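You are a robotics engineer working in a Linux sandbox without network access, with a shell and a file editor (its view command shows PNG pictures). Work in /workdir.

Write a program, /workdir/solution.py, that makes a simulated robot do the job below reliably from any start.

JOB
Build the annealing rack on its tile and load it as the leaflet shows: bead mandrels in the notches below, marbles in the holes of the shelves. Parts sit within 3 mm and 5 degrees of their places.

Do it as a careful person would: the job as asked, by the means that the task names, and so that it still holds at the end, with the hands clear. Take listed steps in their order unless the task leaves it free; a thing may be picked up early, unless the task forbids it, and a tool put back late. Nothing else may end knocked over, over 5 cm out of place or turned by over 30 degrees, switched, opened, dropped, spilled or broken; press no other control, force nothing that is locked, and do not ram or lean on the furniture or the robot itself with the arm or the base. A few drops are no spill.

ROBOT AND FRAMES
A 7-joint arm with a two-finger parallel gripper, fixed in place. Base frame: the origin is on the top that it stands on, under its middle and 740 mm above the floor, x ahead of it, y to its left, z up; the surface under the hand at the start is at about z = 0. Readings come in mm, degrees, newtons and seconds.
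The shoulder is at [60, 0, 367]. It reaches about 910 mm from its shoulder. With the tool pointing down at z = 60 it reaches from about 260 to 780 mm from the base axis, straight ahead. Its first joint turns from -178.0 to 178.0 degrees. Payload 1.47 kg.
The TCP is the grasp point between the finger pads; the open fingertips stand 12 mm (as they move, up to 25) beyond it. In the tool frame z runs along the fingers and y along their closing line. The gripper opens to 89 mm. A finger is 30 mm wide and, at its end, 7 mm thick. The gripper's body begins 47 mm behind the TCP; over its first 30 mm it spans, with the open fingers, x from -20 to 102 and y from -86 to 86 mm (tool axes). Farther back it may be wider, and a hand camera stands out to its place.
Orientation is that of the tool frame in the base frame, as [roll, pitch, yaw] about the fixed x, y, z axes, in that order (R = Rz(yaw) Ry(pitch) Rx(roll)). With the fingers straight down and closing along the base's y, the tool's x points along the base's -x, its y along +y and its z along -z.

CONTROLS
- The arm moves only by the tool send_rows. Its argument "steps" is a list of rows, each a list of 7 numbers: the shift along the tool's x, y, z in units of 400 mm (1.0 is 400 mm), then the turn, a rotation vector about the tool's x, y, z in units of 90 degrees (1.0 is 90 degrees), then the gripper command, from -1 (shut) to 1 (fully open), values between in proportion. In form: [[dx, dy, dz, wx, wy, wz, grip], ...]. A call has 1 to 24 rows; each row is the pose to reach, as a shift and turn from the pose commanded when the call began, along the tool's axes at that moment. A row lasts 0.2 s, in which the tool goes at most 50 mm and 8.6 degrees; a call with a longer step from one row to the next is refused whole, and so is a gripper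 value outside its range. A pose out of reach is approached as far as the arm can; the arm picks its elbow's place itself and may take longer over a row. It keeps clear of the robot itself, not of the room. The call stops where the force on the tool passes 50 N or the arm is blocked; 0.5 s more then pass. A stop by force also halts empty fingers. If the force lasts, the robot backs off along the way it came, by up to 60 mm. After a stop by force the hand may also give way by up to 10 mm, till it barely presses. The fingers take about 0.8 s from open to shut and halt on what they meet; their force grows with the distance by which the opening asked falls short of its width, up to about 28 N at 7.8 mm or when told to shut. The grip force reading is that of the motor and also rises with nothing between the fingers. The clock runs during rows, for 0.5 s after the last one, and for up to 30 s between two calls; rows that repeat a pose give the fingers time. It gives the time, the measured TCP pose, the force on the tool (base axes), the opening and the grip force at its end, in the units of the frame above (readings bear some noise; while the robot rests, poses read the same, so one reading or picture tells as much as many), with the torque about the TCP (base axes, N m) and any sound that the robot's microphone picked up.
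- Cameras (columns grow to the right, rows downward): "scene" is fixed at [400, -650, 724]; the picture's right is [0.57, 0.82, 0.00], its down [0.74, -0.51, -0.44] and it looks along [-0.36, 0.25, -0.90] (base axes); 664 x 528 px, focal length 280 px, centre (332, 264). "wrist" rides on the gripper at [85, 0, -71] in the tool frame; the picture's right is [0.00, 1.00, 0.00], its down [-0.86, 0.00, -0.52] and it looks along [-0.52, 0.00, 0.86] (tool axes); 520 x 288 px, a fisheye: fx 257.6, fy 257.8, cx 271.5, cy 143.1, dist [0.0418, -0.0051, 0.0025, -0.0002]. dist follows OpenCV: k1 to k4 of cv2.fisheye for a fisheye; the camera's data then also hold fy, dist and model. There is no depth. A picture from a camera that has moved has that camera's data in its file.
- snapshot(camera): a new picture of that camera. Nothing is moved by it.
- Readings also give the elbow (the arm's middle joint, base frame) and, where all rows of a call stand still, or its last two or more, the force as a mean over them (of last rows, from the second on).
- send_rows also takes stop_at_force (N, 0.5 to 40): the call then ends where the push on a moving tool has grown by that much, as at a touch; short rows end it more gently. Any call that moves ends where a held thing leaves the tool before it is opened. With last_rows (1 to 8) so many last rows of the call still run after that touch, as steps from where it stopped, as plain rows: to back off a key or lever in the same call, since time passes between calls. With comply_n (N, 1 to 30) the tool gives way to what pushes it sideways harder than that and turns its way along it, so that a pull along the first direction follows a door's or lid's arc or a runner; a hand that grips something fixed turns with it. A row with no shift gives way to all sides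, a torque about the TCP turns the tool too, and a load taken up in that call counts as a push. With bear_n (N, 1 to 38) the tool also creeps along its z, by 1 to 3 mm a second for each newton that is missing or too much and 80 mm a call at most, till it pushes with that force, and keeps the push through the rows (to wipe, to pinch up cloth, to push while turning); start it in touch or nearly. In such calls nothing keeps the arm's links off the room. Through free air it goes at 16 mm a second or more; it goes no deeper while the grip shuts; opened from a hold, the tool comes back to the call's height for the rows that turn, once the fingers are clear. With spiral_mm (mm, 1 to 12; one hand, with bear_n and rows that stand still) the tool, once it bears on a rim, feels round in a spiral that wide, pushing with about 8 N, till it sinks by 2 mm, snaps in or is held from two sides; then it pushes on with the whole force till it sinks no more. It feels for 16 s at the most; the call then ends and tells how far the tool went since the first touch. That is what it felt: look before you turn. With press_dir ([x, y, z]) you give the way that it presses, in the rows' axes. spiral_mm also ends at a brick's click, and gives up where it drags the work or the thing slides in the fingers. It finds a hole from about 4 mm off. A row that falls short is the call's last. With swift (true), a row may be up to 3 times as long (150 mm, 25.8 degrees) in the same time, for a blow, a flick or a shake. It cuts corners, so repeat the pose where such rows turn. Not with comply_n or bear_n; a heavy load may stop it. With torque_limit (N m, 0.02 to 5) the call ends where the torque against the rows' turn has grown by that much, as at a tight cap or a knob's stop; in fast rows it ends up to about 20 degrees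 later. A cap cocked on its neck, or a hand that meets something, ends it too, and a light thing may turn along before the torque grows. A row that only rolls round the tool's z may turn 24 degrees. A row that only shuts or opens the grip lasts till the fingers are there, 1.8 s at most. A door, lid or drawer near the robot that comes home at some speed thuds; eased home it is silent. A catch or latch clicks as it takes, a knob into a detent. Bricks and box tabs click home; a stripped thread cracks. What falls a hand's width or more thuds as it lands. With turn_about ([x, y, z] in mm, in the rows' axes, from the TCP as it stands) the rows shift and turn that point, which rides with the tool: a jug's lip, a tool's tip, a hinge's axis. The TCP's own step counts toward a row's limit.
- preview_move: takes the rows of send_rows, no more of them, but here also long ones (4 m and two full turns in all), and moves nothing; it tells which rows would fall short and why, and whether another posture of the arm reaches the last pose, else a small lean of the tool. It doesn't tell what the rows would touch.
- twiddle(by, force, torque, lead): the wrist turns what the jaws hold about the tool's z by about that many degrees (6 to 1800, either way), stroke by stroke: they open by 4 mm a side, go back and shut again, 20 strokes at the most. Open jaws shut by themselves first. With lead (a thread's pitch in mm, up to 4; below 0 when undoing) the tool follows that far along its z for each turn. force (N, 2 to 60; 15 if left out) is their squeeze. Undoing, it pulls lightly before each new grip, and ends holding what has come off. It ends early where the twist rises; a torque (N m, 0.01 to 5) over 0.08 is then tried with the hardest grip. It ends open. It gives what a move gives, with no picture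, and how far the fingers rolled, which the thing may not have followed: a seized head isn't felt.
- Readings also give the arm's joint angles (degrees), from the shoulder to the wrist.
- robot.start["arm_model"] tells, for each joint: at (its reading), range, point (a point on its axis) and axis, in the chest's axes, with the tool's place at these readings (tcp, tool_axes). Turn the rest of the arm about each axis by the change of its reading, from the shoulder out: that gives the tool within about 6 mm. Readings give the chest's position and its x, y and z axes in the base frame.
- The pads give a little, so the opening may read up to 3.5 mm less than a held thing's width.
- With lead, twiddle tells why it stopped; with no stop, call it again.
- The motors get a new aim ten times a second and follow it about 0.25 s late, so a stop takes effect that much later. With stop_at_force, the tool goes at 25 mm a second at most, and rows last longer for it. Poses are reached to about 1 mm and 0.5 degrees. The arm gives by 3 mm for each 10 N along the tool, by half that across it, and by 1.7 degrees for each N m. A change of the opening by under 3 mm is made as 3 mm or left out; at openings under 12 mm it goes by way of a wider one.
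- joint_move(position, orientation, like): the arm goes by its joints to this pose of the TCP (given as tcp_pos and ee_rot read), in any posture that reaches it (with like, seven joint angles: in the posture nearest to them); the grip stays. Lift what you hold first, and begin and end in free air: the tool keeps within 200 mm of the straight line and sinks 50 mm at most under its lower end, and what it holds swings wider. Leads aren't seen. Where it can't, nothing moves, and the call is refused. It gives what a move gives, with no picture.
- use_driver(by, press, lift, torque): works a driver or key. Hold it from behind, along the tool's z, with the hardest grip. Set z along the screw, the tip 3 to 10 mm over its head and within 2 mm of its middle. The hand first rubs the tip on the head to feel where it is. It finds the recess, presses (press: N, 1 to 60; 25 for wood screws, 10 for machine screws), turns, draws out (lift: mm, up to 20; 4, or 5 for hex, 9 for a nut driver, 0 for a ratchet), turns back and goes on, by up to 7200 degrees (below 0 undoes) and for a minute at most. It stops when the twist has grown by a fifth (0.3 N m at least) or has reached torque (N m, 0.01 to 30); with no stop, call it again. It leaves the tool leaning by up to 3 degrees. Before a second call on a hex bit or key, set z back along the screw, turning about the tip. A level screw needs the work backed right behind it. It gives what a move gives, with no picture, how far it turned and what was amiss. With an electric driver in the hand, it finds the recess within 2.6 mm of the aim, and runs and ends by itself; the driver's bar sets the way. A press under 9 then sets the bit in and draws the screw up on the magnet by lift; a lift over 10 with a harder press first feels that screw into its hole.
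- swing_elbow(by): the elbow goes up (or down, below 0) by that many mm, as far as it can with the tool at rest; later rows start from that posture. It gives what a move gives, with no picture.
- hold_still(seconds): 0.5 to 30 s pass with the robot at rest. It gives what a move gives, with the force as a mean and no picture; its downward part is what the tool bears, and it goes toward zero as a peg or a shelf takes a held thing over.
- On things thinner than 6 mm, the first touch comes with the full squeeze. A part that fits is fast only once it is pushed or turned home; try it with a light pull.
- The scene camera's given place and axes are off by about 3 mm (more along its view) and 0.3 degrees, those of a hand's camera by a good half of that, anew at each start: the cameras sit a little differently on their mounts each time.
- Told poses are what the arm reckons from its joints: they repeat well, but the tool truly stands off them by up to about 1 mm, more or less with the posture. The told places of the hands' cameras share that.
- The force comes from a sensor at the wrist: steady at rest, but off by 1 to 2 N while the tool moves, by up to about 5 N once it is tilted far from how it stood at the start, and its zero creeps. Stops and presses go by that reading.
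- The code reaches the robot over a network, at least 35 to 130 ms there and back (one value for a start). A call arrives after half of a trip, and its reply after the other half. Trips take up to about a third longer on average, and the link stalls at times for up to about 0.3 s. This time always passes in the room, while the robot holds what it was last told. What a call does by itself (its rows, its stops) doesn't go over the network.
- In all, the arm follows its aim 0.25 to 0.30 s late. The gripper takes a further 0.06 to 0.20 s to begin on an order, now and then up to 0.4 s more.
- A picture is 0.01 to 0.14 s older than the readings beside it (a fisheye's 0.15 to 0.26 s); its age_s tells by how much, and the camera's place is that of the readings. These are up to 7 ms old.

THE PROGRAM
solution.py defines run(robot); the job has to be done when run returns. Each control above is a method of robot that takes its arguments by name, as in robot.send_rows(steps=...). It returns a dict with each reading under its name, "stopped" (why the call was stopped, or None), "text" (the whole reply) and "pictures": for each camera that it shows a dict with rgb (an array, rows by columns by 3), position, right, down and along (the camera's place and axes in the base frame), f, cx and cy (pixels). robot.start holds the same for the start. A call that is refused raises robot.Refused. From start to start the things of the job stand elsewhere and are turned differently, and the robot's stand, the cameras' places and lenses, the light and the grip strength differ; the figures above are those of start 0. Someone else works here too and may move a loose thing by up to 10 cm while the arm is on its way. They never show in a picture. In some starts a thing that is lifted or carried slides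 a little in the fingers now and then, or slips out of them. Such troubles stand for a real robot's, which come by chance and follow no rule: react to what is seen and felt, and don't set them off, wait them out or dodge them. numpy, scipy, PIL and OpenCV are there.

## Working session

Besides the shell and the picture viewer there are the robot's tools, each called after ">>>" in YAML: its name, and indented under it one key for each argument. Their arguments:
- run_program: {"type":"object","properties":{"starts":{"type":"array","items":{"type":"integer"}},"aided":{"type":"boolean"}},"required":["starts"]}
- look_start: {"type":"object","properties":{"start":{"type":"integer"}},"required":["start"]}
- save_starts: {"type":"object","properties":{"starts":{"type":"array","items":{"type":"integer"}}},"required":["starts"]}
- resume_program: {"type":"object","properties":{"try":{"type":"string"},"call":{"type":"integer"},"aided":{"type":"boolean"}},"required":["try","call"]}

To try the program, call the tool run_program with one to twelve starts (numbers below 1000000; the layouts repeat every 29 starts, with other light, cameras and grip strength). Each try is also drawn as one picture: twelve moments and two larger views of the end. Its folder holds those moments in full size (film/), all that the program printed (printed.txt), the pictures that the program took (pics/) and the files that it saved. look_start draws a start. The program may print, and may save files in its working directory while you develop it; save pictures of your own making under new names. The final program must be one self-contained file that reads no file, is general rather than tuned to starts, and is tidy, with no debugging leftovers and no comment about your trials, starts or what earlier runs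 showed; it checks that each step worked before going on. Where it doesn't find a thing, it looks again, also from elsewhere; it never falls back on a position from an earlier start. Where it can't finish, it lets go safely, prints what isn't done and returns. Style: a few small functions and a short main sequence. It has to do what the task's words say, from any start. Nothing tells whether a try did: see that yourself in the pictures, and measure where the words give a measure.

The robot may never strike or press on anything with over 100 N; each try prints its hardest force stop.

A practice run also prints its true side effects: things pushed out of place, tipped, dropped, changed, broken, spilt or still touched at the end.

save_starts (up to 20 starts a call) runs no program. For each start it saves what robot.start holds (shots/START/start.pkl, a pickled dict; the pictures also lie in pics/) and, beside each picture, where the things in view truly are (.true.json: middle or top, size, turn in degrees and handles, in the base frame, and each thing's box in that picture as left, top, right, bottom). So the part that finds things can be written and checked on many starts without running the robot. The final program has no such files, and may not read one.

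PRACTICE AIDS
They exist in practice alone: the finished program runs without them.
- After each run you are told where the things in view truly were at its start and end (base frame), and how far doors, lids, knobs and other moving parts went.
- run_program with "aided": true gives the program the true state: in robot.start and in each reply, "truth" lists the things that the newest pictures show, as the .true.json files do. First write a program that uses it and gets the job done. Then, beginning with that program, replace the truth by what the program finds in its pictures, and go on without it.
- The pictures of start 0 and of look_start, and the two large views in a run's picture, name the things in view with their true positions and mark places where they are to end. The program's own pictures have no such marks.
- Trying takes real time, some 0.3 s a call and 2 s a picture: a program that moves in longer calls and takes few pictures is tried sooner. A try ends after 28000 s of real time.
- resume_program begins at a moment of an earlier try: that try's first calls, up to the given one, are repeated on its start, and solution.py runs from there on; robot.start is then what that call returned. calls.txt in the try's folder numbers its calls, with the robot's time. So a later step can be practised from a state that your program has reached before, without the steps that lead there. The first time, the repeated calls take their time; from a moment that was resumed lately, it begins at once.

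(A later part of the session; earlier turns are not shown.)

View /workdir/v/pre12.png

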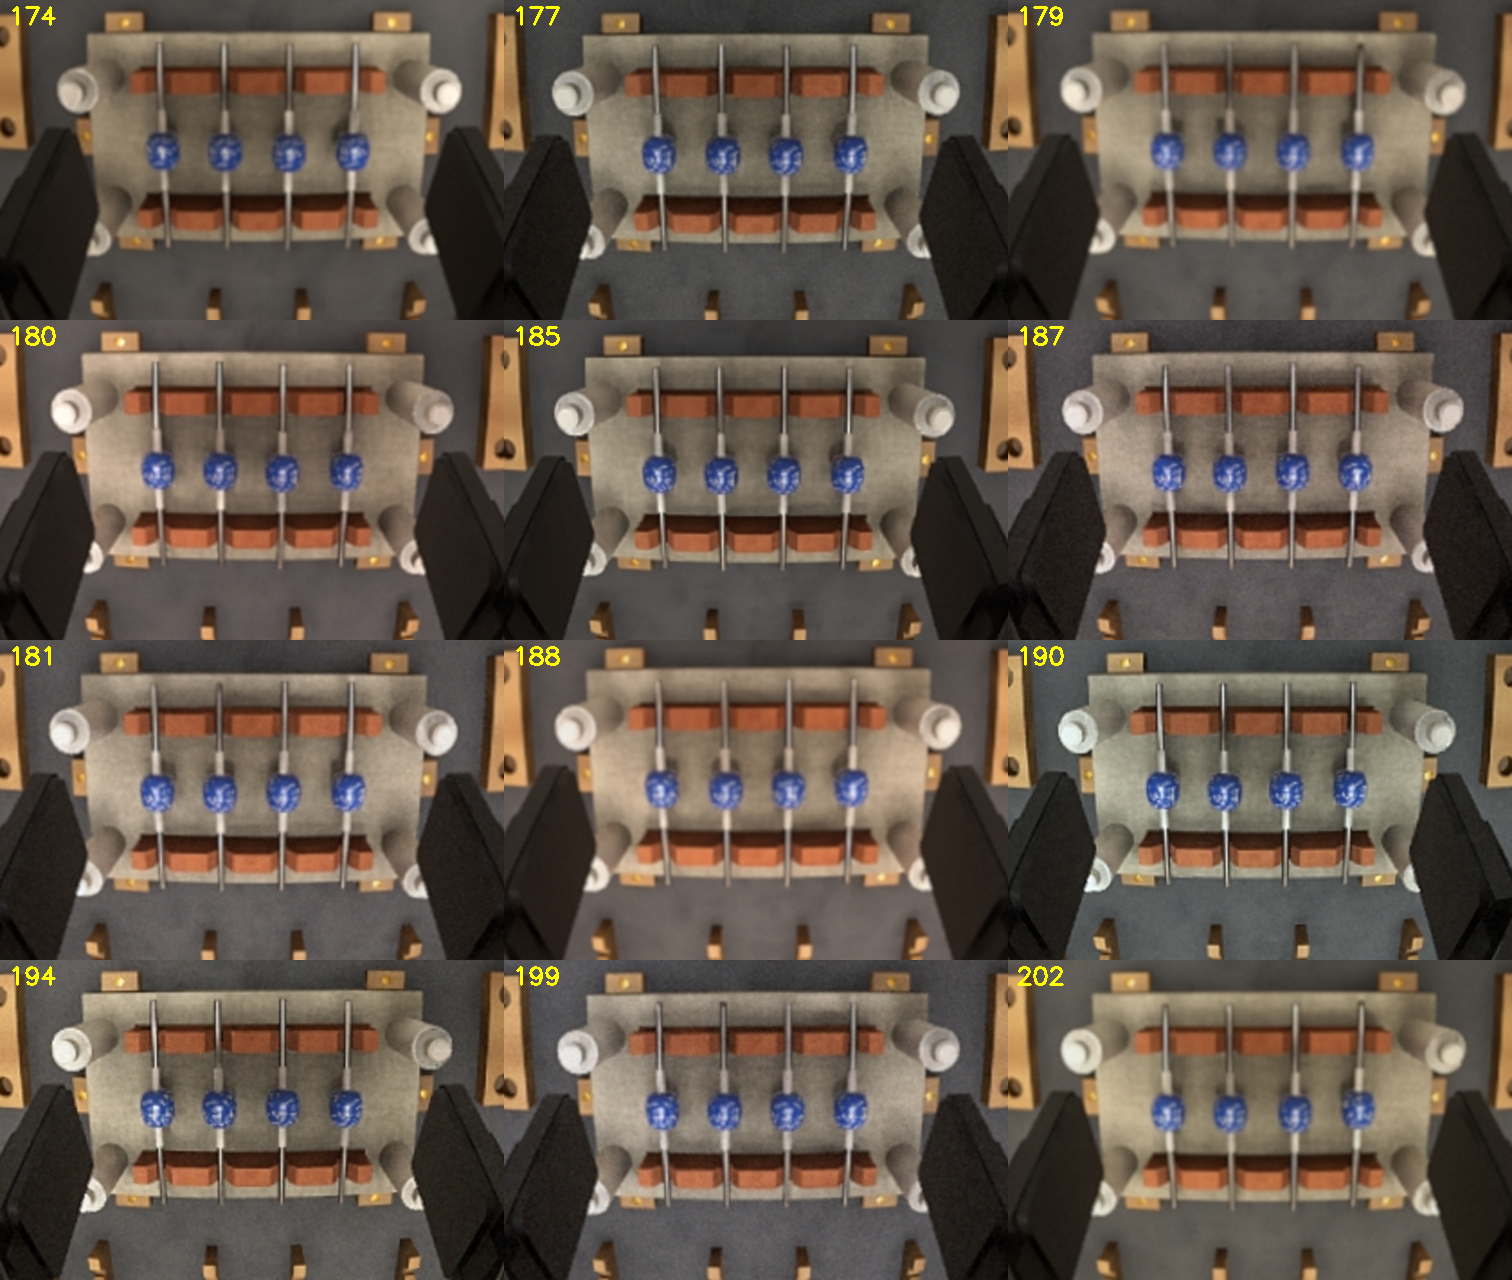

